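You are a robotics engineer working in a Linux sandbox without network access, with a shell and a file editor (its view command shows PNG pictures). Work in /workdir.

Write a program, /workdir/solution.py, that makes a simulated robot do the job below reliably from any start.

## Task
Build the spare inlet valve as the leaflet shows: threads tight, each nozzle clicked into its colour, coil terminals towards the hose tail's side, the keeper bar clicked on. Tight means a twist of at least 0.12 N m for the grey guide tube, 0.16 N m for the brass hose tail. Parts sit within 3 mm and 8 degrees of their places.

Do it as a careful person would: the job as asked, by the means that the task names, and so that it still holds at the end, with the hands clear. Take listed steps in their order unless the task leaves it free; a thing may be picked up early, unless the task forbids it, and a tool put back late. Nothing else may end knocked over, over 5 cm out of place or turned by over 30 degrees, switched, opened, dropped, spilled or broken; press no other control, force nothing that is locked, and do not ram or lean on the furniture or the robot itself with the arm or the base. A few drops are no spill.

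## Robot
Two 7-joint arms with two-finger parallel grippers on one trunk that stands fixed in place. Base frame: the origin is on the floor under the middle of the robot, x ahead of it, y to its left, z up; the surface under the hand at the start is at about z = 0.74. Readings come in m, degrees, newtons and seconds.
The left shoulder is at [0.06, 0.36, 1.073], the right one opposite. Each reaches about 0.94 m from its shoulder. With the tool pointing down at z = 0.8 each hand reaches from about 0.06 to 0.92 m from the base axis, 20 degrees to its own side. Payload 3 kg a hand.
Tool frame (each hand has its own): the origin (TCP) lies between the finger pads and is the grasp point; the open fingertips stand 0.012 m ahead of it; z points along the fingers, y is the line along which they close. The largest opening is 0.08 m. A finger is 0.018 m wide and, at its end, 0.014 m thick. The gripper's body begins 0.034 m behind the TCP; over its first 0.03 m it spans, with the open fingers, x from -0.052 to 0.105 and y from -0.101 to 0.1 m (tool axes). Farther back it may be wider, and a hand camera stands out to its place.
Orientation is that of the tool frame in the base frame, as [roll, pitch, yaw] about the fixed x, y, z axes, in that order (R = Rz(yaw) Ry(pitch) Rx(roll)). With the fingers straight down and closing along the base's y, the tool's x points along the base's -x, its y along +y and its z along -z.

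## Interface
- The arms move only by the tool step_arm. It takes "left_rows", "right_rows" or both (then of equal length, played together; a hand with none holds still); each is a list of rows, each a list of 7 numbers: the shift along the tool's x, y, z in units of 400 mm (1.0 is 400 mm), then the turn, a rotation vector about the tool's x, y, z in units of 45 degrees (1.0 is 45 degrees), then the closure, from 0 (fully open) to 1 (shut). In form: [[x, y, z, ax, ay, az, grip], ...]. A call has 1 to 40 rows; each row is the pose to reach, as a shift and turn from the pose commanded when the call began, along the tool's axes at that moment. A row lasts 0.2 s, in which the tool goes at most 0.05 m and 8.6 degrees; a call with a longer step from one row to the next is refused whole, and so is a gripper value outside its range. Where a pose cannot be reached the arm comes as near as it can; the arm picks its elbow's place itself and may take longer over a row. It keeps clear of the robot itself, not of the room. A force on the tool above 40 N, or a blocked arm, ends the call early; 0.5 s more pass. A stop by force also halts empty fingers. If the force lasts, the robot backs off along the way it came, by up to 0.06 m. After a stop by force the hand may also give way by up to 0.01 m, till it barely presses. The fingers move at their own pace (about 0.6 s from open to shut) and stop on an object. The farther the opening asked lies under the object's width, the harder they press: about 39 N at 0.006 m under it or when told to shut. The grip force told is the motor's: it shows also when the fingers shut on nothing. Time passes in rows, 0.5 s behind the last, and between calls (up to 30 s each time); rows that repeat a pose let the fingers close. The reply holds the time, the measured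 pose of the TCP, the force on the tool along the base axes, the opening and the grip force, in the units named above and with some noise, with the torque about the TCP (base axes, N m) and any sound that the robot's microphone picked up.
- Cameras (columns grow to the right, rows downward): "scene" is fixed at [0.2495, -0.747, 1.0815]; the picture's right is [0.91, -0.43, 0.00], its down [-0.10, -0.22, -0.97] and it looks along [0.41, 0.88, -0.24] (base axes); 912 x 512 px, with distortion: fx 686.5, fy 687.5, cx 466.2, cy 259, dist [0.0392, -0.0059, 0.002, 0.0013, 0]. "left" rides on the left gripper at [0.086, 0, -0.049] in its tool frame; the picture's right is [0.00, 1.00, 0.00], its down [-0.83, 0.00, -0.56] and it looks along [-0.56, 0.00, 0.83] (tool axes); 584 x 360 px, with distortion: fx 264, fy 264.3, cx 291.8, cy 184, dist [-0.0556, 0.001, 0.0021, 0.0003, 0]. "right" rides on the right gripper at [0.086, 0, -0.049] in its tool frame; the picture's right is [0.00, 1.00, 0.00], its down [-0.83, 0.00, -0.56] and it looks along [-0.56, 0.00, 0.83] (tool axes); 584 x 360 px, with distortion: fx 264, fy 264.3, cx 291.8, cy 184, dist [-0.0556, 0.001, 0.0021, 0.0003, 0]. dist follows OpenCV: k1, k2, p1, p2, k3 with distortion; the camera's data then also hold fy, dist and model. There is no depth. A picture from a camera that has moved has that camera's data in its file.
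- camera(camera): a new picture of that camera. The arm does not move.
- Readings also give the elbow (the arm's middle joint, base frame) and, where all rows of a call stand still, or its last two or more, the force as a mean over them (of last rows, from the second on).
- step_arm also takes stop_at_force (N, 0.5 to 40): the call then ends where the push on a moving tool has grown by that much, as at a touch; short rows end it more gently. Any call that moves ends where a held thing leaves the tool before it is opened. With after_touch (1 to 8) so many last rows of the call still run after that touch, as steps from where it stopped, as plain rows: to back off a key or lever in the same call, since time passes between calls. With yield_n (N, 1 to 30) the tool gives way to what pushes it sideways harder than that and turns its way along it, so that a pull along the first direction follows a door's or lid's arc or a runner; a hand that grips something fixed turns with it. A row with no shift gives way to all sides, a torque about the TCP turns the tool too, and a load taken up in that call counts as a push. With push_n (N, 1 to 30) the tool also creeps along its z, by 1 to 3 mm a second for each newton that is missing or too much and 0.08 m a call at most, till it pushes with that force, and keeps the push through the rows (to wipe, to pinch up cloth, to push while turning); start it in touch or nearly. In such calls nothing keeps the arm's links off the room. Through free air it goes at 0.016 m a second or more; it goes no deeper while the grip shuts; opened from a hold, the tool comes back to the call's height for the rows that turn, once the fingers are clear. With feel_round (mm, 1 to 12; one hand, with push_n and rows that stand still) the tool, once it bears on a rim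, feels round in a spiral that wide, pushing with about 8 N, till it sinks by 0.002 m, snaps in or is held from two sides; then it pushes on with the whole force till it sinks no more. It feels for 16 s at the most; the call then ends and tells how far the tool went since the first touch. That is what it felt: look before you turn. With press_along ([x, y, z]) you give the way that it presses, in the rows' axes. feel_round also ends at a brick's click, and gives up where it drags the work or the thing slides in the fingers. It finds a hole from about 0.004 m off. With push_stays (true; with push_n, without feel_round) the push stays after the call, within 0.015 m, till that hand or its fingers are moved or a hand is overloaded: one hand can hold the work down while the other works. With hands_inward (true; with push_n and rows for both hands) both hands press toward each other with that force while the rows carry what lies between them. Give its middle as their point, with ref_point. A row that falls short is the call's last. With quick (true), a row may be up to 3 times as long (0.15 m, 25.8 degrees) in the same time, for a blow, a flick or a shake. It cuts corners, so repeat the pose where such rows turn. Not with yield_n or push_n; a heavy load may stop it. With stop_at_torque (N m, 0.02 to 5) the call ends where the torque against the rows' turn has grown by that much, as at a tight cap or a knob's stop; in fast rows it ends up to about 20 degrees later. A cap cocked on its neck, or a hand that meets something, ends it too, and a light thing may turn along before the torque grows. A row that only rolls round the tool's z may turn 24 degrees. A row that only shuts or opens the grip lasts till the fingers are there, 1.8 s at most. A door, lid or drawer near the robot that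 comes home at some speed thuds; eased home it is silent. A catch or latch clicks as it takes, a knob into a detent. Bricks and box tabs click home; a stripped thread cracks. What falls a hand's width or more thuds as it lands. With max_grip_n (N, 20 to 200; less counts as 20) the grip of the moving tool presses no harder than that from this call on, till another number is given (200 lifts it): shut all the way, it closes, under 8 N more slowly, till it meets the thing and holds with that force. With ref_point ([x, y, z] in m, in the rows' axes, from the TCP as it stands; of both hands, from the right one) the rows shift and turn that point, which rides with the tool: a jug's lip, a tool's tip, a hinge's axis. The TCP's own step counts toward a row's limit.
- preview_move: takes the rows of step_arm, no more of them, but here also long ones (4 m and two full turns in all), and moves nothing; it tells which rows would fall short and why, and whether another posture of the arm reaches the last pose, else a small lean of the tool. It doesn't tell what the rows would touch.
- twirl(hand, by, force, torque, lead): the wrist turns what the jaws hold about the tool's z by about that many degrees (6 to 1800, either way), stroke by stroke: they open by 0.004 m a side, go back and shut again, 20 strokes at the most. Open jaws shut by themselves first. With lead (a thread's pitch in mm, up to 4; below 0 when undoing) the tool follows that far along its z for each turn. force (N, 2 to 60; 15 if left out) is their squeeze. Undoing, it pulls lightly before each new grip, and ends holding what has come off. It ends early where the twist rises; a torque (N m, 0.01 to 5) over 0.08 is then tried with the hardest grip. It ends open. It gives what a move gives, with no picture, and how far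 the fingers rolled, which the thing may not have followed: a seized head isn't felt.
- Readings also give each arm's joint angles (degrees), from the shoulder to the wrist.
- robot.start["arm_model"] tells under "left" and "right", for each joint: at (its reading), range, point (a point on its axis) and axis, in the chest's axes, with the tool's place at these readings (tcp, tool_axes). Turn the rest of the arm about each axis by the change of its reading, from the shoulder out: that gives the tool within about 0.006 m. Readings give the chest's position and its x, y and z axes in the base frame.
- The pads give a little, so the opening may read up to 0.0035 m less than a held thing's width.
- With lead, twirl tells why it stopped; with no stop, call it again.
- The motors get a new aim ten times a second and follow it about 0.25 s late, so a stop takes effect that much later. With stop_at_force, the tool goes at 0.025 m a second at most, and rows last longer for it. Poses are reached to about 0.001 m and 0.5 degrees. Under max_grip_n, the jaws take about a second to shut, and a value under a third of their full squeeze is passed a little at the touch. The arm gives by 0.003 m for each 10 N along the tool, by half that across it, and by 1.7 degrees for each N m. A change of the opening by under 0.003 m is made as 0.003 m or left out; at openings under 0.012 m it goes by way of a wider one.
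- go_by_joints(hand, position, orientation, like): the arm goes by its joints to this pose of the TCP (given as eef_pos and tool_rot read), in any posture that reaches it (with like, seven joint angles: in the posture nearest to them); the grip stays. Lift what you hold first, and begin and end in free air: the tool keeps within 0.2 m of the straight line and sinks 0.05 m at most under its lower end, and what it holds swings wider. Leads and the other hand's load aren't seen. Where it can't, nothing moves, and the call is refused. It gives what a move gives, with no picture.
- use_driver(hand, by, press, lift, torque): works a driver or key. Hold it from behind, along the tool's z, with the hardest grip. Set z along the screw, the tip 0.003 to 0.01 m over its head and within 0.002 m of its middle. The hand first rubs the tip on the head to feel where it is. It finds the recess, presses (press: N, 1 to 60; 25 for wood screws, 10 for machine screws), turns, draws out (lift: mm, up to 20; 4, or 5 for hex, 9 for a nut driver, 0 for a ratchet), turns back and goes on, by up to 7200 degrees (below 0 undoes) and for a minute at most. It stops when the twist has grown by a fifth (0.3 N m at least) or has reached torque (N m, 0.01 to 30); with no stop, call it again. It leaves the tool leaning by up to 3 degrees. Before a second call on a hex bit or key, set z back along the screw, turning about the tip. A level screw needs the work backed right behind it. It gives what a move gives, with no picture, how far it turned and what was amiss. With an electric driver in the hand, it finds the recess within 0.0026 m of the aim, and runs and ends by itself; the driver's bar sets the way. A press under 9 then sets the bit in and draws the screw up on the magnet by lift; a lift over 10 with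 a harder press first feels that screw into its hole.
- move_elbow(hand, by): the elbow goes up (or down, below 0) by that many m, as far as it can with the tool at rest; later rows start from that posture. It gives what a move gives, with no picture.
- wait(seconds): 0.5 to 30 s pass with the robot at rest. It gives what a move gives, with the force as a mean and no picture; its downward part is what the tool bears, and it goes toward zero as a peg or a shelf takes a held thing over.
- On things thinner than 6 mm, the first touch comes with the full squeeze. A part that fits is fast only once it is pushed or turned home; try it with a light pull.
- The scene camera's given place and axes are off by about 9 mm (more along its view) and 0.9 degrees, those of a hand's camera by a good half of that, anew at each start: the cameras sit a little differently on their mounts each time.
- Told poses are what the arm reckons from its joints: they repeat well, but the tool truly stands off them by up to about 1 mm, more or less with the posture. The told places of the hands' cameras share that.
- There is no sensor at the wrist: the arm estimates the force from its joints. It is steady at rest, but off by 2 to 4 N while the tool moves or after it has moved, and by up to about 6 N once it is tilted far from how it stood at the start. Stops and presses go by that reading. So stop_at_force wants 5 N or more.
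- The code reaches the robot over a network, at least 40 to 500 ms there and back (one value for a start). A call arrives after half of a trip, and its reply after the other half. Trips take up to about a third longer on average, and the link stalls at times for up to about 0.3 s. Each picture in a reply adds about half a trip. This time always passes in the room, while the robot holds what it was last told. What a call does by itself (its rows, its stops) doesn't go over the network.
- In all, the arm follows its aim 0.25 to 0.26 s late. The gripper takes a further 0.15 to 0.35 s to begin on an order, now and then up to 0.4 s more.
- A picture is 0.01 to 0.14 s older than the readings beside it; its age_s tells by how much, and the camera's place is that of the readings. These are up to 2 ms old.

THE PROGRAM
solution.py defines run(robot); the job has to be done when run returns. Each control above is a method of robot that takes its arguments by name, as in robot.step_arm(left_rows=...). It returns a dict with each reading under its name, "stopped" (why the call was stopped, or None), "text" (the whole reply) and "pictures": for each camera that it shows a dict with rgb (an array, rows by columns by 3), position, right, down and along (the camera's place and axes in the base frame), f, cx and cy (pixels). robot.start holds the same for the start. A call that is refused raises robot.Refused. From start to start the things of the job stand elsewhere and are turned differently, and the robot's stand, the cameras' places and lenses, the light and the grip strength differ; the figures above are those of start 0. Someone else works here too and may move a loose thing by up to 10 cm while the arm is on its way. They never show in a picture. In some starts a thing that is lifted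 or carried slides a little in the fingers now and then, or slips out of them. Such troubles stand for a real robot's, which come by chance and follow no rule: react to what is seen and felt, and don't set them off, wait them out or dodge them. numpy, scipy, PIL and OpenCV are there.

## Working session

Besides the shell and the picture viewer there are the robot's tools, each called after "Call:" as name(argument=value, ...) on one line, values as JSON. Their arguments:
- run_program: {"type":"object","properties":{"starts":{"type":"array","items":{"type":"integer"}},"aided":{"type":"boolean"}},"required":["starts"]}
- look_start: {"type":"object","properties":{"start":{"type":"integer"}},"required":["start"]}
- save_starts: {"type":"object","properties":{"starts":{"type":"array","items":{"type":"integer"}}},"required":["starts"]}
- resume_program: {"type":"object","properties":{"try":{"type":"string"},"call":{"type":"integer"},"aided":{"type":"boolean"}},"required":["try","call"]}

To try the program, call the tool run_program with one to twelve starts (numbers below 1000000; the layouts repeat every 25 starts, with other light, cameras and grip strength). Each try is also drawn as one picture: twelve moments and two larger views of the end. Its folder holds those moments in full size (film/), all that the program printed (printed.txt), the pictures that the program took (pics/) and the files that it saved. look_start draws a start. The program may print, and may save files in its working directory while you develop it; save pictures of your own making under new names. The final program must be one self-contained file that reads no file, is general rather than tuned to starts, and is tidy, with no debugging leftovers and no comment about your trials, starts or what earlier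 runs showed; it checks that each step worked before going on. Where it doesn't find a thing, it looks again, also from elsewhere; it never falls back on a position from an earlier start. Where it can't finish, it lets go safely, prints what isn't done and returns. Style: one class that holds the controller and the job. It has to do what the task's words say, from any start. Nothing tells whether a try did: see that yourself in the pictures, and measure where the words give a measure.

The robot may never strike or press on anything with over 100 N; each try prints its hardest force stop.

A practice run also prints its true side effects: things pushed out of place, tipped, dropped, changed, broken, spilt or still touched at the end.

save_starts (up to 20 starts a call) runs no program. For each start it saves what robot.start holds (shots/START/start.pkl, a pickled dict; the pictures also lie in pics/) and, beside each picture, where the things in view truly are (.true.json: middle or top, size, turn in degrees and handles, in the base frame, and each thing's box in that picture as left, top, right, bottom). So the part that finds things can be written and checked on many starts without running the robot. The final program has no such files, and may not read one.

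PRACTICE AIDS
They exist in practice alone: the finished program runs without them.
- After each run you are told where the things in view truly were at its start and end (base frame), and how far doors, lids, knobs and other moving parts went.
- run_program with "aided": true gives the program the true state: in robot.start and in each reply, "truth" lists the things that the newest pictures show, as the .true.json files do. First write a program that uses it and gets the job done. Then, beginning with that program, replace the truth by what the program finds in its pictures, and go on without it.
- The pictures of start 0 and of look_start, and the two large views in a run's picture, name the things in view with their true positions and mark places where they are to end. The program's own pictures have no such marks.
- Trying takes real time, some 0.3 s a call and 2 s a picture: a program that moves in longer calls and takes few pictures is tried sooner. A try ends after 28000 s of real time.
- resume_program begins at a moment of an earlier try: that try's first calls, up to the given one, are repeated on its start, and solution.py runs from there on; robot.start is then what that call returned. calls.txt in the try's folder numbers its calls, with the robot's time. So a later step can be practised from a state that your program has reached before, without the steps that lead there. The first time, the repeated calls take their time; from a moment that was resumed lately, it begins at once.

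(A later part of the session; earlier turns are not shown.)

```bash
cd /workdir; cat dev/p2.py
```

```text
# ---------------------------------------------------------------- reach and room

SHOULDER = np.array([60, 360, 1073])
HAND = [block((-27, 27), (-103, 103), (-50, -33)), block((-33, 33), (-103, 103), (-105, -50)),
        block((-54, -25), (-25, 25), (-95, -48)), block((25, 66), (-15, 15), (-100, -52)),
        block((66, 107), (-22, 22), (-85, -39)), block((-48, 48), (-48, 48), (-260, -105))]
HAND_SKIN, LEAFLET_SKIN = skin_of(HAND, 9), skin_of(LEAFLET, 9)
BOARD_SKIN = skin_of([BOARD])
FIXED_SKIN = np.vstack([skin_of(BODY + FIXTURES),
                        BOARD_SKIN[((BOARD_SKIN == BOARD.low) | (BOARD_SKIN == BOARD.high))[:, :2].any(1)]])
PAD = 2.2
SPINS = np.array([turn(Z, degrees) for degrees in range(0, 360, 15)])
FINE_SPINS = np.array([*SPINS, *(turn(Z, half + more) for half in (0, 180) for more in (-10, -5, 5, 10))])
LEANS = np.array([0, -5, 5, -10, 10, -15, 15, -22, 22, -30, 30])


def across(vectors, axes):
    """The unit vectors at right angles to the axes that come nearest to the vectors."""
    return unit(vectors - (vectors * axes).sum(-1, keepdims=True) * axes)


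def posture(hand, tools):
    """For each tool pose, roughly: the span from shoulder to wrist, the wrist's bend and its roll from mid-range."""
    tools = np.asarray(tools)
    forearm = flange = tools[..., :3, 3] - 207 * tools[..., :3, 2] - SHOULDER * [1, SIDE[hand], 1]
    for _ in range(3):
        wrist = flange - 88 * across(forearm, tools[..., :3, 2])
        span = norm(wrist, axis=-1, keepdims=True)
        cosine = np.minimum((span ** 2 + 393 ** 2 - 327 ** 2) / (2 * 393 * span), 1)
        forearm = cosine * unit(wrist) + np.sqrt(1 - cosine ** 2) * across(-Z, unit(wrist))
    x, y, z = np.moveaxis((forearm[..., None] * tools[..., :3, :3]).sum(-2), -1, 0)
    roll = wrapped(45 - SIDE[hand] * np.degrees(np.arctan2(y, -x)))
    return span[..., 0], np.degrees(np.arccos(np.clip(z, -1, 1))), roll


def strain(hand, tools):
    """For each tool pose, a cost that grows near the arm's limits and is infinite beyond them."""
    span, bend, roll = posture(hand, tools)
    excess = np.maximum([(span - 690) / 12, (32 - bend) / 10, (abs(roll) - 90) / 35], 0)
    return np.where((span < 715) & (bend > 14) & (abs(roll) < 150), (excess ** 2).sum(0), np.inf)


def gap_to(points, shape, tool):
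    """The least gap, up to 10 mm, between the points and a shape that rides on the tool."""
    local = (points - tool[:3, 3]) @ tool[:3, :3]
    local = local[local[:, 2] < 22]
    least = 10
    for solid in shape:
        near = local[(abs(local[:, 0] - (solid.low[0] + solid.high[0]) / 2) < (solid.high[0] - solid.low[0]) / 2 + 10)
                     & (local[:, 2] < solid.high[2] + 10)]
        least = distance([solid], near).min(initial=least)
    return least


def crowding(tool, opening, points, board):
    """A cost that grows as the gripper comes near the points or the ground, and is infinite where it touches."""
    shape = fingers(opening) + HAND
    if headroom(carry(tool, corners_of(shape)), board) < 0.4:
        return np.inf
    gap = gap_to(points, shape, tool)
    return max(6 - gap, 0) ** 2 / 4 if gap > 1 else np.inf


def grasps(heights, pitches, spins):
    """Tool poses in a part's frame that close square to its axis, each with a cost.

    At pitch 0 the tool comes from the part's top; at 90 from its side, with the camera towards the foot.
    """
    poses = [spins @ shift(z=height) @ turn(Y, -pitch) @ DOWN @ shift(z=-PAD)
             for height in heights for pitch in pitches]
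    return np.concatenate(poses), np.repeat(np.arange(len(heights)), len(pitches) * len(spins)) * 1.0


def leaning(hand, point, degrees):
    """The turn that leans an upright tool at the point back towards its shoulder."""
    return turn(unit(np.cross(point - SHOULDER * [1, SIDE[hand], 1], Z)), degrees)


def rough_grasps(hand, part):
    """Tool poses in a part's frame that close on it any way round, each with a cost."""
    poses, costs = [], []
    for share, lean, aside in itertools.product((0.5, 0.25, 0.75, 0, 1), (0, 8, 15, 22, 30), (0, -4, 4, -8, 8)):
        spot = carry(part.pose, share * part.kind.length * Z)
        tools = inv(part.pose) @ shift(*spot) @ leaning(hand, spot, lean) @ SPINS @ DOWN @ shift(aside, 0, -PAD)
        askew = np.degrees(np.arcsin(np.minimum(abs(tools[:, 2, 1]), 1)))
        poses.append(tools)
        costs.append(np.minimum(askew, 95 - askew) / 6 + abs(aside) / 4 + abs(share - 0.5) * 4)
    return np.concatenate(poses), np.concatenate(costs)


def bite(kind, grasp):
    """The width of the part between the pads, the middle of that width and the length on which both pads bear."""
    local = carry(inv(grasp), kind.skin)
    local = local[(abs(local[:, 0]) < 9) & (local[:, 2] > -6) & (local[:, 2] < 12)]
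    if not len(local):
        return 0, 0, 0
    ys = local[:, 1]
    bearing_on = [local[(edge < 0.6) & (local[:, 2] < 9.6), ::2] for edge in (ys - ys.min(), ys.max() - ys)]
    return np.ptp(ys), (ys.min() + ys.max()) / 2, min(norm(np.ptp(spots, axis=0)) if len(spots) else 0
                                                      for spots in bearing_on)


def fits_part(kind, grasp, width):
    """Whether the gripper touches nothing of the part but its grip."""
    return gap_to(kind.skin, fingers(width + 4) + HAND, grasp) > 1.1


def slant(tools):
    """The angle between each tool's axis and straight down."""
    return np.degrees(np.arccos(np.clip(-tools[..., 2, 2], -1, 1)))


def corners_of(shape):
    return np.vstack([solid.corners for solid in shape])


def lowest(shape, pose):
    return carry(pose, corners_of(shape))[:, 2].min()


def meeting_attitude(giver, giving, taking):
    """How to turn a part so that the two grasps on it face each other, each leaning in from its own side."""
    apart = unit(giving[:3, 2] - taking[:3, 2])
    down = across(giving[:3, 2] + taking[:3, 2] + (giving[:3, 0] + taking[:3, 0]) / 4, apart)
    attitude = np.eye(4)
    inward = -SIDE[giver] * Y
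    attitude[:3, :3] = np.transpose([inward, -Z, np.cross(inward, -Z)]) @ [apart, down, np.cross(apart, down)]
    return attitude


def glide(hand, start, end, pace, turning=8):
    """Poses from start to end, at most a pace apart, that roll the way round which the last joint allows."""
    swing = unit(np.cross(start[:3, 2], end[:3, 2])) * angle(start[:3, 2], end[:3, 2])
    rest = bearing((inv(turn(swing) @ start) @ end)[:3, 0])
    ways = []
    for roll in sorted((rest, rest - 360, rest + 360), key=abs):
        count = int(max(norm(end[:3, 3] - start[:3, 3]) / pace, np.hypot(norm(swing), roll) / turning)) + 1
        ways.append([nudged(start @ turn(Z, share * roll), share * np.r_[end[:3, 3] - start[:3, 3], swing])
                     for share in np.arange(1, count + 1) / count])
        if abs(np.diff(posture(hand, [start] + ways[-1])[2])).max() < 120:
            return ways[-1]
    return ways[0]


def thinned(poses, pace):
    """As few of the poses as keep each step within the pace and 8 degrees."""
    kept = [poses[0]]
    for pose, following in zip(poses[1:], poses[2:]):
        step = offset(kept[-1], following)
        if norm(step[:3]) > pace or norm(step[3:]) > 8.2:
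            kept.append(pose)
    return kept + [poses[-1]]


def cells_of(points):
    return tuple(np.clip((points[..., k] - low) / 2, 0, 649).astype(int) for k, low in enumerate((100, -650)))


def relief(points, margin):
    """A map of the heights that keep a margin from the table and from the points on it."""
    heights = np.full((650, 650), points[:, 2].min(), np.float32)
    np.maximum.at(heights, cells_of(points), points[:, 2])
    return cv2.dilate(heights, cv2.getStructuringElement(cv2.MORPH_ELLIPSE, (margin + 1, margin + 1))) + margin


def lifts(heights, poses, skin):
    """How far each pose has to rise for a skin that rides on it to clear the map of heights."""
    clouds = (carry(np.float32(pose), skin) for pose in poses)
    return np.array([(heights[cells_of(points)] - points[:, 2]).max() for points in clouds])


def gripper_skin(opening):
    return np.float32(np.vstack([skin_of(fingers(opening), 5), HAND_SKIN]))


def risk(board, points):
    """How bad a fall from each point would be: worse from higher up and near the table's edge."""
    x, _, z = carry(inv(board), points).T
    return np.maximum(z + 11, 0) * (1 + 3 * np.exp((BOARD.low[0] - 40 - x) / 60))


def course(hand, start, goal, heights, skin, board, hug):
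    """Poses over the heights from above the start to above the goal, on the lowest of some bowed ways."""
    straight = np.array([start] + glide(hand, start, goal, 4, 2))
    shares = np.linspace(0, np.pi, len(straight))[:, None]
    aside, best = np.cross(Z, goal[:3, 3] - start[:3, 3]), (np.inf, straight)
    for bow, wave in itertools.product((0, 0.12, -0.12, 0.25, -0.25, 0.4, -0.4), (0, 0.12, -0.12) if hug else [0]):
        poses = straight.copy()
        poses[:, :3, 3] += (bow * np.sin(shares) + wave * np.sin(2 * shares)) * aside
        way = np.r_[0, np.cumsum(np.maximum(norm(np.diff(poses[:, :2, 3], axis=0), axis=1), 2))]
        rise = lifts(heights, poses, skin)
        rise[[0, -1]] = np.maximum(rise[[0, -1]], 0)
        levels = poses[:, 2, 3] + (rise if hug else np.maximum(rise, 0))
        poses[:, 2, 3] = (levels - np.maximum(abs(way - way[:, None]) - 4, 0)).max(1)
        cost = way[-1] * ((risk(board, poses[:, :3, 3]) + 2 * np.minimum(strain(hand, poses), 200)).mean() + 10)
        best = min(best, (cost, poses), key=lambda option: option[0])
    return list(best[1])
```

```bash
cd /workdir; sed -n 1,360p dev/p3.py
```

```text
# ---------------------------------------------------------------- the job

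def seats_of(kinds, x, ys, entry, rest, home):
    """Places in the valve, with the heights of a part's foot: clear above it, first resting, and home."""
    return [Record(kind=kind, x=x, y=y, entry=entry, rest=rest, home=home, done=False) for kind, y in zip(kinds, ys)]


def station(hand, x, y, z, yaw):
    """A pose with the tool down, given for the left hand and mirrored for the right."""
    return shift(x, SIDE[hand] * y, z) @ turn(Z, SIDE[hand] * yaw) @ DOWN


TIGHT = {TAIL.name: 0.16, TUBE.name: 0.12}
PEEKS = [shift(0, 40, -50), shift(0, -40, -50)]
SURVEY = [(520, 220, 990, 0), (720, 260, 970, 0), (660, 400, 970, -90), (660, 130, 950, -90)]
SEARCHES = [[(770, 330, 920, 0), (800, 230, 920, 70), (620, 300, 920, 50), (690, 100, 920, 20), (520, 90, 920, -20)],
            [(790, 450, 900, -60), (560, 450, 900, -50), (500, 330, 900, 30), (580, 220, 900, -130),
             (770, 170, 900, -70), (610, 60, 890, -45), (680, 200, 890, -100)]]


class ValveBuilder:
    """Controls both arms and their cameras, and builds the valve."""

    def __init__(self, robot):
        self.robot, self.reading = robot, robot.start
        self.aim = {hand: self.tool(hand) for hand in SIDE}
        self.opening = {hand: self.width(hand) for hand in SIDE}
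        self.held = dict.fromkeys(SIDE)
        self.cameras = {}
        for hand in SIDE:
            told = inv(self.tool(hand)) @ camera_pose(robot.start["pictures"][hand])
            self.cameras[hand] = Record(told=told, mount=told.copy(), white=None)
        self.body = self.leaflet = None
        self.parts, self.steps, self.checked, self.misses = [], [], [], []

    # ------------------------------------------------------------ arms

    def tool(self, hand):
        pose = shift(*1000 * np.asarray(self.reading[hand + "_eef_pos"]))
        pose[:3, :3] = Rotation.from_euler("xyz", self.reading[hand + "_tool_rot"], degrees=True).as_matrix()
        return pose

    def width(self, hand):
        return 1000 * self.reading[hand + "_gripper_width"]

    def push(self, hand):
        return norm(self.reading[hand + "_contact_force"])

    def play(self, paths, **options):
        """Runs each hand through its list of poses. Returns why that stopped early, or None."""
        count = max(map(len, paths.values()))
        for first in range(0, count, 40):
            rows = {}
            for hand, path in paths.items():
                poses = (path + path[-1:] * count)[first:min(first + 40, count)]
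                steps = [offset(np.eye(4), inv(self.aim[hand]) @ pose) for pose in poses]
                closure = float(np.clip(1 - self.opening[hand] / 80, 0, 1))
                rows[hand + "_rows"] = [[*step[:3] / 400, *step[3:] / 45, closure] for step in steps]
                self.aim[hand] = poses[-1]
            self.reading = self.robot.step_arm(**rows, **options)
            for hand in paths:
                miss = offset(self.aim[hand], self.tool(hand))
                if self.reading["stopped"] or "push_n" in options or norm(miss) > 2.5 and self.push(hand) < 6:
                    self.aim[hand] = self.tool(hand)
                elif self.push(hand) < 6:
                    self.aim[hand] = nudged(self.aim[hand], 0.3 * miss)
            for hand, hold in self.held.items():
                if hold and (self.width(hand) < 2.5 or not hold.rough and abs(self.width(hand) - hold.width) > 3):
                    raise RuntimeError(f"the {hold.part.kind.name} slipped in the {hand} hand")
            if self.reading["stopped"]:
                return self.reading["stopped"]
        return None

    def follow(self, hand, poses):
        """Goes through the poses in free air."""
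        stopped = self.play({hand: poses})
        if not stopped and norm(offset(self.tool(hand), poses[-1])) > 2.5:
            stopped = self.play({hand: glide(hand, self.aim[hand], poses[-1], 10)})
        if stopped or norm(offset(self.tool(hand), poses[-1])) > 8:
            raise RuntimeError(f"the {hand} hand did not get where it was sent ({stopped})")

    def move(self, hand, goal, pace=20):
        self.follow(hand, glide(hand, self.aim[hand], goal, pace) + [goal])

    def feel(self, hand, goal, force=6, pace=2):
        """Goes straight to the goal, or till it touches something. Returns how far short it stopped."""
        self.play({hand: glide(hand, self.aim[hand], goal, pace)}, stop_at_force=force)
        return norm(goal[:3, 3] - self.tool(hand)[:3, 3])

    def grip(self, hand, opening):
        self.opening[hand] = opening
        if self.play({hand: [self.aim[hand]]}):
            self.play({hand: [self.aim[hand]]})

    def heights(self, margin):
        """The map of heights over all that is known on the table and not in a hand."""
        held = [id(hold.part) for hold in self.held.values() if hold]
        return relief(np.vstack([carry(self.body, FIXED_SKIN), carry(self.body, BOARD_SKIN),
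                                 carry(self.leaflet, LEAFLET_SKIN)]
                                + [carry(part.pose, part.kind.skin) for part in self.parts if id(part) not in held]),
                      margin)

    def travel(self, hand, goal):
        """Goes over the things on the table to a pose. A part is carried low and slowly, so that it can't fall far."""
        hold, start = self.held[hand], self.aim[hand]
        skin = gripper_skin(max(self.opening[hand], self.width(hand)))
        if hold:
            skin = np.vstack([skin, carry(inv(hold.grasp), hold.part.kind.skin[::3])], dtype=np.float32)
            heights, pace = self.heights(6) + 4, 14
        else:
            heights, pace = np.maximum(self.heights(14), self.body[2, 3] + 70), 40
        way = thinned(course(hand, start, goal, heights, skin, self.body, hug=bool(hold)), pace)
        self.follow(hand, glide(hand, start, way[0], pace) + way + glide(hand, way[-1], goal, pace / 2) + [goal])

    def twisted(self, hand):
        """How far the arm's two rolling joints have strayed from the posture with the elbow up."""
        return abs(np.array(self.reading[hand + "_joint angles"])[[2, 4]]).max()

    def park(self, hand):
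        """Takes an empty hand out of the way, with its elbow up."""
        goal = station(hand, 480, 470, 960, 0)
        if norm(offset(self.aim[hand], goal)) > 10:
            self.travel(hand, goal)
        if self.twisted(hand) > 30:
            self.reading = self.robot.go_by_joints(hand=hand, position=list(goal[:3, 3] / 1000),
                                                   orientation=[180, 0, 180], like=[-15, -10, 0, 148, 0, 42, -15])
            self.aim[hand] = self.tool(hand)

    # ------------------------------------------------------------ seeing

    def look(self, hand):
        picture, camera, tool = self.robot.camera(camera=hand)["pictures"][hand], self.cameras[hand], self.tool(hand)
        tool[:3, :3] = camera_pose(picture)[:3, :3] @ camera.told[:3, :3].T
        rgb, lens = straightened(picture)
        if camera.white is None:
            camera.white = table_colour(rgb)
        return Record(hand=hand, tool=tool, mount=camera.mount, lens=lens, rgb=rgb, opening=self.width(hand),
                      smooth=cv2.GaussianBlur(rgb, (0, 0), 0.5), bits=colour_bits(rgb, camera.white), white=camera.white)

    def things(self, but=None):
        """The shape and pose of everything known on the table."""
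        fixed = [(BODY, self.body), (LEAFLET, self.leaflet)] + [([solid], self.body) for solid in FIXTURES]
        return fixed + [(part.kind.shape, part.pose) for part in self.parts if part is not but]

    def obstacles(self, point, but):
        """Points on everything that a gripper near the point could touch."""
        points = np.vstack([carry(self.body, FIXED_SKIN), carry(self.leaflet, LEAFLET_SKIN)]
                           + [carry(part.pose, part.kind.skin) for part in self.parts if part is not but])
        reach = norm(points[:, :2] - point[:2], axis=1)
        return points[(reach < 70) | ((reach < 200) & (points[:, 2] > point[2] - 25))]

    def sweep(self):
        """Wide pictures of the table from both hands."""
        views, aside = [], 20 * np.sin(len(self.misses) * np.array([1, 2, 0, 3]))
        self.opening = dict.fromkeys(SIDE, 80)
        for place in SURVEY:
            goals = {hand: station(hand, *place + aside) for hand in SIDE}
            if self.play({hand: glide(hand, self.aim[hand], goal, 45) + [goal] * 2 for hand, goal in goals.items()}):
                raise RuntimeError("the arms were stopped while looking round")
            views += [self.look(hand) for hand in SIDE]
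        return views

    def tour(self, hand, tools):
        """Pictures from one hand at some poses, each moved where needed to be within reach and clear of things."""
        self.park(OTHER[hand])
        self.opening[hand], views = 80, []
        for tool in tools:
            while np.isinf(strain(hand, tool)) and tool[0, 3] > 500:
                tool = shift(-8, 8 * np.sign(SIDE[hand] * SHOULDER[1] - tool[1, 3])) @ tool
            self.travel(hand, shift(z=max(lifts(self.heights(14), [tool], gripper_skin(80))[0], 0)) @ tool)
            views.append(self.look(hand))
        return views

    def valve_views(self, hand):
        return self.tour(hand, [self.body @ station(hand, x, y, 129, yaw)
                                for x, y, yaw in ((-25, 0, -80), (-45, -20, 0), (-25, -20, 60))])

    def survey(self):
        """Finds the valve, calibrates both cameras on it and finds the parts."""
        for camera in self.cameras.values():
            camera.mount[:] = camera.told
        views = self.sweep()
        board = rough_board(views, 751)
        if board is None:
            raise RuntimeError("the work board was not found")
        boards = {hand: calibrate_on_mat([view for view in views if view.hand == hand], board) for hand in SIDE}
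        self.body = boards["left"]
        self.leaflet = find_leaflet(views, self.body)
        if self.leaflet is None:
            self.leaflet = self.body @ shift(125, 0, -11) @ turn(Y, LEAFLET_LEAN)
        for hand in ("right", "left"):
            wide = [view for view in views if view.hand == hand][-1]
            views += self.valve_views(hand)
            boards[hand], support = calibrate_on_body([wide] + views[-3:], boards[hand])
            if DBG: print("body", hand, boards[hand][:3, 3], support)
        if norm(offset(boards["left"], boards["right"])) > 3:
            raise RuntimeError("the two cameras disagree on the valve body's place")
        self.body = nudged(boards["left"], offset(boards["left"], boards["right"]) / 2)
        self.steps = [seats_of([STRAINER], INLET_X, [0], 46, 22, 22), seats_of([TAIL], INLET_X, [0], 60, 29, 23.3),
                      seats_of([PLUNGER] * 4, 0, ROW, 46, 28, 28), seats_of([TUBE] * 4, 0, ROW, 66, 28.5, 24.3),
                      seats_of(port_nozzles(views, self.body), PORT_X, ROW, 45, 31, 25.5),
                      seats_of([COIL] * 4, 0, ROW, 91, 39.3, 39.3), seats_of([BAR], 0, [0], 91, 74, 69.5)]
        self.take_stock(views)

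    def missing(self):
        """The names of the parts that the valve needs and that have not been found."""
        needed = Counter(seat.kind.name for step in self.steps for seat in step)
        return list(needed - Counter(part.kind.name for part in self.parts))

    def take_stock(self, views):
        """Finds the loose parts in the pictures, and looks from more places while one is missing."""
        for places in [[]] + SEARCHES:
            for hand in SIDE if places else []:
                views = views + self.tour(hand, [station(hand, *place) for place in places])
            self.parts = [part for part in self.parts if part.seat]
            self.parts += find_parts(views, self.things(), self.body)
            if DBG: print("missing", self.missing())
            if not self.missing():
                return

    def viewpoint(self, hand, part, hover):
        """A pose from which the camera sees the part from another side than it does from the hover pose."""
        middle, mount = middle_of(part.kind, part.pose), self.cameras[hand].mount
        points, things, best = self.obstacles(middle, part), self.things(part), (np.inf, hover @ shift(0, 40, -40))
        for lean, spin, gap in itertools.product((0, 15, 30), SPINS, (100, 62)):
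            tool = shift(*middle) @ leaning(hand, middle, lean) @ spin @ DOWN @ shift(z=-gap)
            eyes = [(pose @ mount)[:3, 3] for pose in (tool, hover)]
            cost = strain(hand, tool) + lean / 10 + (max(45 - angle(eyes[0] - middle, eyes[1] - middle), 0) / 10) ** 2
            cost += abs(posture(hand, tool)[2] - posture(hand, hover)[2]) / 60 + abs(gap - 62) / 20
            if part.kind is COIL:
                cost += min(abs(bearing(-carry(inv(part.pose), eye))) / 20 for eye in eyes) ** 2
            if cost < best[0]:
                cost += crowding(shift(z=-15) @ tool, self.opening[hand], points, self.body)
                best = min(best, (cost + 8 * hidden_share(part, things, eyes[0]), tool), key=lambda option: option[0])
        return best[1]

    def inspect(self, hand, part, hover):
        """Measures a loose part's pose from close by, and ends at the hover pose."""
        views, kind, middle = [], part.kind, middle_of(part.kind, part.pose)
        for tool in (self.viewpoint(hand, part, hover), hover):
            self.travel(hand, tool)
            views.append(self.look(hand))
        things = self.things(part)
        found = identify([kind], middle, [window(view, things, middle, kind.colour) for view in views],
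                         things, self.body, [part.pose])
        if found is None:
            raise RuntimeError(f"the {kind.name} is not where it was")
        if DBG: print("inspect", found.share, found.support, offset(part.pose, found.pose), [label_vote(view, found.pose) for view in views if kind is COIL])
        part.pose = found.pose
        if kind is COIL and sum(label_vote(view, part.pose) for view in views) < -0.1:
            part.pose = part.pose @ COIL_OVER

    def review(self, seats):
        """Looks at the parts in these seats. One that doesn't sit right counts as loose, or not tight, again."""
        hand = min(SIDE, key=lambda hand: norm(self.aim[hand][:2, 3] - self.body[:2, 3]))
        views = self.valve_views(hand)
        for part in [part for part in self.parts if any(part.seat is seat for seat in seats)]:
            pose, share = locate(part.kind, part.pose, views, self.things(part), [(-3, 3), (-3, 3), (-3, 9)],
                                 [1, 1, 2, 3, 3, 8 if part.kind is COIL else 1])
            miss = offset(part.pose, pose)
            gap = norm(middle_of(part.kind, pose) - middle_of(part.kind, part.pose))
            if DBG: print("review", part.kind.name, miss, gap, share, locate.support)
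            if share < 0.45 or gap > 2.4 or abs(miss[5]) > 5:
                print(f"The {part.kind.name} does not sit right.")
                part.seat.done = False
                if part.kind.name not in TIGHT or share < 0.45 or gap > 7:
                    part.pose, part.seat = pose, None

    # ------------------------------------------------------------ planning

    def try_grasp(self, hand, part, grasp, points, rough):
        """A hold on a part near the grasp, with the best opening and clear of the ground, or None."""
        width, middle, _ = bite(part.kind, grasp)
        if not 0 < width < 62 or abs(middle) > 0.6 and not rough:
            return None
        best = Record(cost=np.inf)
        for slack, drag, price in [(10, 0, 0), (5, 0, 2)] + [(26, 8, 1), (26, -8, 1)] * (part.kind is BAR):
            tool = part.pose @ grasp @ shift(y=middle + drag)
            short = max(0.6 - headroom(carry(tool, corners_of(fingers(width + slack))), self.body), 0) / -tool[2, 2]
            if short < 9 and price < best.cost:
                cost = price + (short / 4) ** 2 + crowding(tool @ shift(z=-short), width + slack, points, self.body)
                if cost < best.cost:
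                    best = Record(hand=hand, part=part, grasp=grasp @ shift(0, middle, -short), width=width,
                                  slack=slack, drag=drag, rough=rough, cost=cost, giver=None)
        if np.isfinite(best.cost):
            final, _, length = bite(part.kind, best.grasp)
            if final > width - 0.7 and length > 1.5 and fits_part(part.kind, best.grasp, width):
                best.cost += max(5 - length, 0) / 2
                return best
        return None

    def picks(self, part, rough=False):
        """The holds on a loose part, cheapest first: by its top if it stands, else by its foot, or any rough one."""
        kind, tilt, middle = part.kind, tilt_of(part.pose), middle_of(part.kind, part.pose)
        first = turn(Z, bearing(part.pose[2, :3]) if tilt > 5 and (tilt > 45 or kind is not COIL) else 0)
        points, holds = self.obstacles(middle, part), []
        for hand in SIDE:
            if rough:
                poses, costs = rough_grasps(hand, part)
            elif tilt < 45:
                poses, costs = grasps([kind.top], LEANS, first @ SPINS)
                costs += slant(poses) / 8
            else:
                poses, costs = grasps(kind.foot, LEANS + tilt, first @ FINE_SPINS)
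            tools = part.pose @ poses
            costs += np.where(slant(tools) < 38, slant(tools) / 12, np.inf) + 6 * abs(tools[:, 2, 1])
            costs += strain(hand, tools) + abs(posture(hand, tools)[2] - posture(hand, self.aim[hand])[2]) / 100
            costs += norm(self.aim[hand][:3, 3] - middle) / 250
            for miss in self.misses:
                alike = np.exp(-norm(tools[:, :3, :3] - miss[:3, :3], axis=(1, 2)) ** 2 / 0.2)
                costs += (norm(tools[:, :3, 3] - miss[:3, 3], axis=1) < 15) * (2 + 8 * alike)
            least = np.inf
            for k in np.argsort(costs):
                if costs[k] >= least + (10 if tilt < 45 and not rough else 1.5):
                    break
                if hold := self.try_grasp(hand, part, poses[k], points, rough):
                    hold.cost += costs[k]
                    least = min(least, hold.cost)
                    holds.append(hold)
        return sorted(holds, key=lambda hold: hold.cost)

    def setting(self, hold, poses, points):
        """The cost of the best of some poses in which to let go of a held part, and that pose."""
        tools = np.array(poses) @ hold.grasp
        costs = strain(hold.hand, tools) + abs(posture(hold.hand, tools)[2] - 45) / 200
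        best = np.inf, None
        for k in np.argsort(costs):
            if costs[k] < best[0]:
                cost = costs[k] + crowding(tools[k], hold.width + 7, points, self.body)
                best = (cost, poses[k]) if cost < best[0] else best
        return best

    def seat_poses(self, seat):
        return [self.body @ shift(seat.x, seat.y, seat.home) @ turn(Z, degrees) for degrees in seat.kind.turns]

    def spare_poses(self, part, upright):
        """Poses on the freest spot of the mat that both hands reach: upright, or lying with the top away."""
        spots = carry(self.body, [(x, y, 0) for x in range(-135, 80, 10) for y in range(-270, 280, 10)])
        points = np.vstack([carry(self.body, FIXED_SKIN)]
                           + [carry(other.pose, other.kind.skin) for other in self.parts if other is not part])
        free = KDTree(points[points[:, 2] > self.body[2, 3] + 1, :2]).query(spots[:, :2])[0]
        reach = np.hypot(spots[:, 0] - SHOULDER[0], abs(spots[:, 1]) + SHOULDER[1])
        spot = spots[np.argmax(np.minimum(free, 55) - np.maximum(reach - 760, 0) - reach / 100)]
        if upright:
            return list(shift(*spot) @ SPINS)
        lying = turn(Z, -bearing(part.pose[:3, 2])) @ shift(*-middle_of(part.kind, part.pose)) @ part.pose
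        lying = shift(z=1 - lowest(part.kind.shape, lying)) @ lying
        return [shift(*spot) @ turn(Z, yaw) @ lying for yaw in range(-60, 61, 15)]

    def best_route(self, holds, poses, price, seat=None):
        """The cheapest of some holds on a part, together with one of the poses to set it in."""
        best = Record(cost=np.inf)
        points = self.obstacles(poses[0][:3, 3], holds[0].part) if holds else None
        for hold in holds:
            if price + hold.cost < best.cost:
                cost, pose = self.setting(hold, poses, points)
                if price + hold.cost + cost < best.cost:
                    best = Record(cost=price + hold.cost + cost, hold=hold, pose=pose, seat=seat)
```

```bash
cd /workdir; sed -n 361,700p dev/p3.py
```

```text
        return best

    def takes(self, pick):
        """The holds by which the other hand can take a part over by its top, cheapest first."""
        kind, hand, holds = pick.part.kind, OTHER[pick.hand], []
        giver = carry(pick.grasp, np.vstack([skin_of(fingers(pick.width + 4)), HAND_SKIN]))
        first = turn(Z, bearing(pick.grasp[:3, 1]) + 90)
        for grasp in grasps([kind.top], LEANS[:-2], first @ SPINS[np.r_[-6:7]])[0]:
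            width, middle, _ = bite(kind, grasp)
            if (abs(middle) < 0.6 and gap_to(giver, HAND, grasp) > 6 and fits_part(kind, grasp, width)
                    and gap_to(giver, fingers(width + 10), grasp) > 1.9):
                meeting = shift(self.body[0, 3] - 90, 0, self.body[2, 3] + 70)
                meeting = meeting @ meeting_attitude(pick.hand, pick.grasp, grasp)
                cost = (pick.cost + strain(pick.hand, meeting @ pick.grasp) + strain(hand, meeting @ grasp)
                        + slant(grasp) / 8 + angle(grasp[:3, 1], -pick.grasp[:3, 1]) / 30)
                holds.append(Record(hand=hand, part=pick.part, grasp=grasp, width=width, slack=10, drag=0,
                                    rough=False, cost=cost, giver=pick))
        return sorted(holds, key=lambda hold: hold.cost)

    def meeting(self, take):
        """The pose for a part, low and well within the table, in which one hand passes it to the other."""
        pick = take.giver
        skin = np.vstack([take.part.kind.skin[::3], carry(pick.grasp, gripper_skin(pick.width + 8))]
                         + [carry(take.grasp @ pose, gripper_skin(take.width + 20)[::2]) for pose in [np.eye(4)] + PEEKS],
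                         dtype=np.float32)
        attitude = meeting_attitude(pick.hand, pick.grasp, take.grasp)
        poses = np.array([self.body @ shift(x, y) @ turn(X, tip) @ attitude for x in range(-120, 81, 20)
                          for y in range(-210, 211, 30) for tip in (-15, 0, 15)])
        poses[:, 2, 3] += lifts(self.heights(8), poses, skin)
        costs = risk(self.body, poses[:, :3, 3]) + norm(poses[:, :3, 3] - self.aim[pick.hand][:3, 3], axis=1) / 20
        for hand, tool in [(pick.hand, pick.grasp)] + [(take.hand, take.grasp @ pose) for pose in [np.eye(4)] + PEEKS]:
            costs += 10 * strain(hand, poses @ tool)
        return poses[costs.argmin()]

    def route(self, part, seat):
        """The best hold on a part with the pose to bring it to: its seat, or else a better place. Or None."""
        upright = tilt_of(part.pose) < 45
        holds = self.picks(part)
        if not upright:
            holds = sorted((hold for pick in holds[:4] for hold in self.takes(pick)), key=lambda hold: hold.cost)
        routes = []
        if seat and (upright or part.kind is not COIL):
            routes.append(self.best_route(holds, self.seat_poses(seat), 0, seat))
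        if part.kind not in NOZZLES and part.kind is not BAR:
            routes.append(self.best_route(holds, self.spare_poses(part, True), 12 + 20 * part.moves if upright else 6))
        if min((route.cost for route in routes), default=np.inf) > 16:
            routes.append(self.best_route(self.picks(part, rough=True), self.spare_poses(part, upright),
                                          12 + 20 * part.moves))
        return min(routes, key=lambda route: route.cost)

    # ------------------------------------------------------------ handling

    def close_on(self, hold):
        self.grip(hold.hand, 0)
        width = self.width(hold.hand)
        if width < 3 or not hold.rough and not -4 < width - hold.width < 2.5:
            raise RuntimeError(f"the {hold.hand} hand missed the {hold.part.kind.name}")
        self.held[hold.hand], hold.width = hold, width

    def let_go(self, hand):
        self.held[hand] = None
        self.grip(hand, min(self.width(hand) + 8, 80))

    def reach_for(self, hold, pose):
        """Goes from near by to a grasp on a part in a pose, and closes the fingers."""
        goal = pose @ hold.grasp @ shift(y=hold.drag)
        self.opening[hold.hand] = hold.width + hold.slack
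        self.move(hold.hand, goal @ shift(z=-28), pace=15)
        if self.feel(hold.hand, goal, force=8, pace=4) > 2.5:
            raise RuntimeError(f"the {hold.hand} hand met something on its way to the {hold.part.kind.name}")
        self.close_on(hold)

    def hand_over(self, take):
        pick, kind = take.giver, take.part.kind
        self.travel(pick.hand, self.meeting(take) @ pick.grasp)
        pose = self.tool(pick.hand) @ inv(pick.grasp)
        self.opening[take.hand] = take.width + take.slack + 10
        self.travel(take.hand, pose @ take.grasp @ PEEKS[0] @ shift(z=-50))
        views = []
        for peek in PEEKS:
            self.move(take.hand, pose @ take.grasp @ peek, pace=30)
            views.append(self.look(take.hand))
        jaws = fingers(self.width(pick.hand)), self.tool(pick.hand)
        found, share = locate(kind, pose, views, [jaws], [(-7, 7), (-1, 1), (-4, 8)], [2, 1, 2, 4, 8, 4], jaws[1])
        if DBG: print("handover", pose[:3, 3], offset(inv(jaws[1]) @ pose, inv(jaws[1]) @ found), share, locate.support)
        if share < 0.5:
            raise RuntimeError(f"the {kind.name} has shifted in the {pick.hand} hand")
        self.reach_for(take, found)
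        self.let_go(pick.hand)
        self.move(pick.hand, self.aim[pick.hand] @ shift(z=-90), pace=30)
        self.park(pick.hand)

    def set_down(self, hand, pose):
        hold = self.held[hand]
        self.travel(hand, shift(z=12) @ pose @ hold.grasp)
        self.feel(hand, shift(z=-5) @ pose @ hold.grasp)
        self.let_go(hand)
        hold.part.pose = pose
        hold.part.moves += 1

    def foot(self, hand):
        """How high the held part's foot is in the valve."""
        return (inv(self.body) @ self.tool(hand) @ inv(self.held[hand].grasp))[2, 3]

    def feel_round(self, hand):
        down = self.tool(hand)[:3, :3].T @ -Z
        self.play({hand: [self.aim[hand]] * 3}, push_n=8, feel_round=4, press_along=list(down))

    def click(self, hand):
        """Presses down harder and harder, holding the line, till a catch takes. Returns whether one did."""
        spot, clicked = self.tool(hand)[:3, 3], False
        for _ in range(16):
            back = spot - self.tool(hand)[:3, 3]
            stopped = self.play({hand: [shift(*0.7 * back[:2], -1.5) @ self.aim[hand]]})
            clicked = "snap" in self.reading["text"] or "click" in self.reading["text"]
            if clicked or stopped or self.push(hand) > 31:
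                break
        self.play({hand: glide(hand, self.aim[hand], self.tool(hand), 4)})
        return clicked

    def look_at_held(self, hand, play):
        """Corrects the grasp where the picture shows the part off it by more than the play."""
        hold, view = self.held[hand], self.look(hand)
        pose, share = locate(hold.part.kind, view.tool @ inv(hold.grasp), [view], self.things(hold.part),
                             [(0, 0), (0, 0), (-6, 12)], [0.7, 0.2, 2, 0.3, 3, 0.3], view.tool)
        slip = offset(inv(hold.grasp), inv(view.tool) @ pose)
        if DBG: print("in hand", slip, share, locate.support)
        if share < 0.5:
            raise RuntimeError(f"the {hold.part.kind.name} has shifted in the {hand} hand")
        hold.grasp = inv(nudged(inv(hold.grasp), slip * (abs(slip) > play * np.array([1, 1, 0.5, 3, 3, 3]))))

    def insert(self, hand, seat, pose):
        """Lowers the held part into its seat, feeling for that if it bears on the rim, and clicks it in if need be."""
        hold, lift = self.held[hand], shift(z=seat.entry - seat.home)
        self.travel(hand, lift @ pose @ hold.grasp)
        for play in (1.4, 0, 0):
            self.look_at_held(hand, play)
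            self.move(hand, lift @ pose @ hold.grasp, pace=10)
            self.feel(hand, shift(z=-3) @ pose @ hold.grasp)
            if DBG: print("foot", self.foot(hand), seat.rest)
            if self.foot(hand) > seat.rest + 2.2:
                self.feel_round(hand)
                self.feel(hand, shift(z=seat.home - 3 - self.foot(hand)) @ self.aim[hand])
                if DBG: print("foot", self.foot(hand), seat.rest)
            if self.foot(hand) < seat.rest + 2.5 and (seat.kind not in NOZZLES + [BAR] or self.click(hand)):
                if DBG: print("foot", self.foot(hand), seat.home)
                self.let_go(hand)
                hold.part.pose, hold.part.seat = pose, seat
                return
            self.move(hand, shift(z=seat.entry - self.foot(hand)) @ self.aim[hand], pace=5)
        raise RuntimeError(f"the {seat.kind.name} did not go into its seat")

    def strokes(self, hand, part):
        """The first grasp and the angle of the best strokes by which the hand can turn a part clockwise."""
        points, best = self.obstacles(part.pose[:3, 3], part), Record(cost=np.inf)
        for pitch in LEANS[:-2]:
            poses, costs = grasps([part.kind.top], [pitch], SPINS[::-1])
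            width = bite(part.kind, poses[0])[0]
            costs += strain(hand, part.pose @ poses)
            costs += [np.isfinite(cost) and crowding(part.pose @ pose, width + 9, points, self.body)
                      for cost, pose in zip(costs, poses)]
            for start, count in itertools.product(range(24), range(4, 13)):
                cost = costs[np.arange(start, start + count + 1) % 24].mean() + abs(pitch) / 5 + 30 / count
                if cost < best.cost:
                    best = Record(cost=cost, hand=hand, grasp=poses[start], width=width, angle=15 * count)
        return best

    def roll(self, hand, grasp, spins, opening):
        """Sets the fingers to an opening, then turns the hand clockwise about the axis of the part in the grasp."""
        self.opening[hand] = opening
        axis = self.aim[hand] @ (DOWN if slant(grasp) < 1 else inv(grasp))
        if stopped := self.play({hand: [axis @ turn(Z, -spin) @ inv(axis) @ self.aim[hand] for spin in spins]}):
            raise RuntimeError(f"the {hand} hand was stopped while screwing ({stopped})")

    def twist(self, hand, run):
        """Turns the part a little farther, and returns the twist that the wrist is rid of as the fingers open."""
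        self.roll(hand, run.grasp, [0, 5, 8, 10, 11, 12], 0)
        loaded = self.reading[hand + "_torque"][2]
        self.grip(hand, run.width + 9)
        return loaded - self.reading[hand + "_torque"][2]

    def screw(self, part):
        """Runs a part down its thread, stroke by stroke, until it twice takes the twist that counts as tight."""
        run = min((self.strokes(hand, part) for hand in SIDE),
                  key=lambda run: run.cost + norm(self.aim[run.hand][:3, 3] - part.pose[:3, 3]) / 200)
        if np.isinf(run.cost):
            raise RuntimeError(f"there is no room to turn the {part.kind.name}")
        hand, depth, proofs = run.hand, part.seat.rest - part.seat.home, 0
        if DBG: print("strokes", hand, run.angle, slant(run.grasp))
        self.park(OTHER[hand])
        self.opening[hand] = run.width + 9
        self.travel(hand, shift(z=depth) @ part.pose @ run.grasp)
        spins = np.linspace(0, run.angle, int(run.angle / (23 if slant(run.grasp) < 1 else 8)) + 2)
        for turned in range(run.angle, 2600, run.angle):
            self.roll(hand, run.grasp, spins, 0)
            self.roll(hand, run.grasp, -spins, run.width + 9)
            left = depth - turned / 215
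            start = shift(z=max(left, 0)) @ part.pose @ run.grasp
            self.move(hand, start, pace=10)
            if left < 0:
                twists = [self.twist(hand, run) for _ in range(3)]
                if DBG: print("twist", turned, np.array(twists))
                proofs += sum(twist >= TIGHT[part.kind.name] for twist in twists)
                if proofs >= 2:
                    return
                self.move(hand, start, pace=10)
        raise RuntimeError(f"the {part.kind.name} does not get tight")

    def choose(self, seats):
        """The loose part that is easiest to fit next: its first hold, and its seat."""
        options = [(part, seat) for seat in seats for part in self.parts if not part.seat and part.kind is seat.kind
                   and (seat is seats[0] or part.kind in NOZZLES)]
        if not options:
            raise RuntimeError(f"no {seats[0].kind.name} was found")
        best, goal = Record(cost=np.inf), None
        for part, seat in sorted(options, key=lambda option: tilt_of(option[0].pose) > 45):
            route = self.route(part, seat)
            if route.cost < best.cost:
                best, goal = route, seat
            if best.cost < 8:
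                break
        if goal is None:
            raise RuntimeError(f"the {options[0][0].kind.name} cannot be reached")
        return best.hold.giver or best.hold, goal

    def transfer(self, seats):
        """Moves one part into one of the seats, or to a place from which that can be done."""
        pick, seat = self.choose(seats)
        part, hover = pick.part, pick.part.pose @ pick.grasp @ shift(0, pick.drag, -40)
        self.misses.append(part.pose @ pick.grasp)
        self.park(OTHER[pick.hand])
        if self.twisted(pick.hand) > 42:
            self.park(pick.hand)
        self.opening[pick.hand] = min(pick.width + 24, 80)
        self.inspect(pick.hand, part, hover)
        self.misses.pop()
        route = self.route(part, seat)
        if np.isinf(route.cost):
            raise RuntimeError(f"the {part.kind.name} cannot be reached")
        pick = route.hold.giver or route.hold
        if DBG: print("route", part.kind.name, part.pose[:3, 3], tilt_of(part.pose), route.cost, pick.hand, "rough" * pick.rough, "handover" * bool(route.hold.giver), "seat" * bool(route.seat))
        self.park(OTHER[pick.hand])
        self.misses.append(part.pose @ pick.grasp)
        hover = part.pose @ pick.grasp @ shift(0, pick.drag, -40)
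        if norm(offset(self.aim[pick.hand], hover)) > 15:
            self.opening[pick.hand] = pick.width + pick.slack
            self.travel(pick.hand, hover)
        self.reach_for(pick, part.pose)
        if route.hold.giver:
            self.hand_over(route.hold)
        self.misses.pop()
        if route.seat:
            self.insert(route.hold.hand, route.seat, route.pose)
        else:
            self.set_down(route.hold.hand, route.pose)

    def advance(self, seats):
        """Does the next thing towards filling the seats."""
        if not any(part.seat is seat for part in self.parts for seat in seats):
            self.transfer(seats)
        for part in self.parts:
            if part.seat and not part.seat.done:
                if part.kind.name in TIGHT:
                    self.screw(part)
                part.seat.done = True

    def clear_hands(self):
        """Takes both hands out of the way. A part that is still held is put down on the mat first."""
        for hand, hold in self.held.items():
            if hold and (self.width(hand) < 2.5 or self.held[OTHER[hand]] and not hold.giver):
                self.held[hand] = None
            elif hold:
                hold.rough = True
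        for hand in sorted(SIDE, key=lambda hand: bool(self.held[hand])):
            if hold := self.held[hand]:
                poses = self.spare_poses(hold.part, bool(hold.giver) or tilt_of(hold.part.pose) < 45)
                pose = self.setting(hold, poses, self.obstacles(poses[0][:3, 3], hold.part))[1]
                self.set_down(hand, poses[0] if pose is None else pose)
            elif self.opening[hand] == 0:
                self.let_go(hand)
            if self.aim[hand][2, 3] < 900:
                self.feel(hand, self.aim[hand] @ shift(z=-35), force=20, pace=5)
            if self.leaflet is not None:
                self.park(hand)

    def assemble(self):
        """Takes the leaflet's steps in their order, and looks at each before the next."""
        for step in self.steps:
            for _ in range(25):
                if seats := [seat for seat in step if not seat.done]:
                    self.advance(seats)
                elif any(step is checked for checked in self.checked):
                    break
                else:
                    self.review(step)
                    if all(seat.done for seat in step):
                        self.checked.append(step)
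            else:
                raise RuntimeError(f"the {step[0].kind.name} does not stay in its seat")

    def build(self):
        for attempt in range(12):
            try:
                if attempt:
                    self.clear_hands()
                if not self.steps:
                    self.survey()
                elif attempt:
                    self.take_stock(self.sweep())
                self.assemble()
                break
            except (RuntimeError, self.robot.Refused) as mishap:
                print(f"Mishap: {mishap}.")
                if DBG: self.mishap()
        self.clear_hands()
        left = Counter(seat.kind.name for step in self.steps for seat in step if not seat.done)
        print(f"Not done: {dict(left) or 'all of it'}." if left or not self.steps else "The valve is built.")


def run(robot):
    ValveBuilder(robot).build()
```

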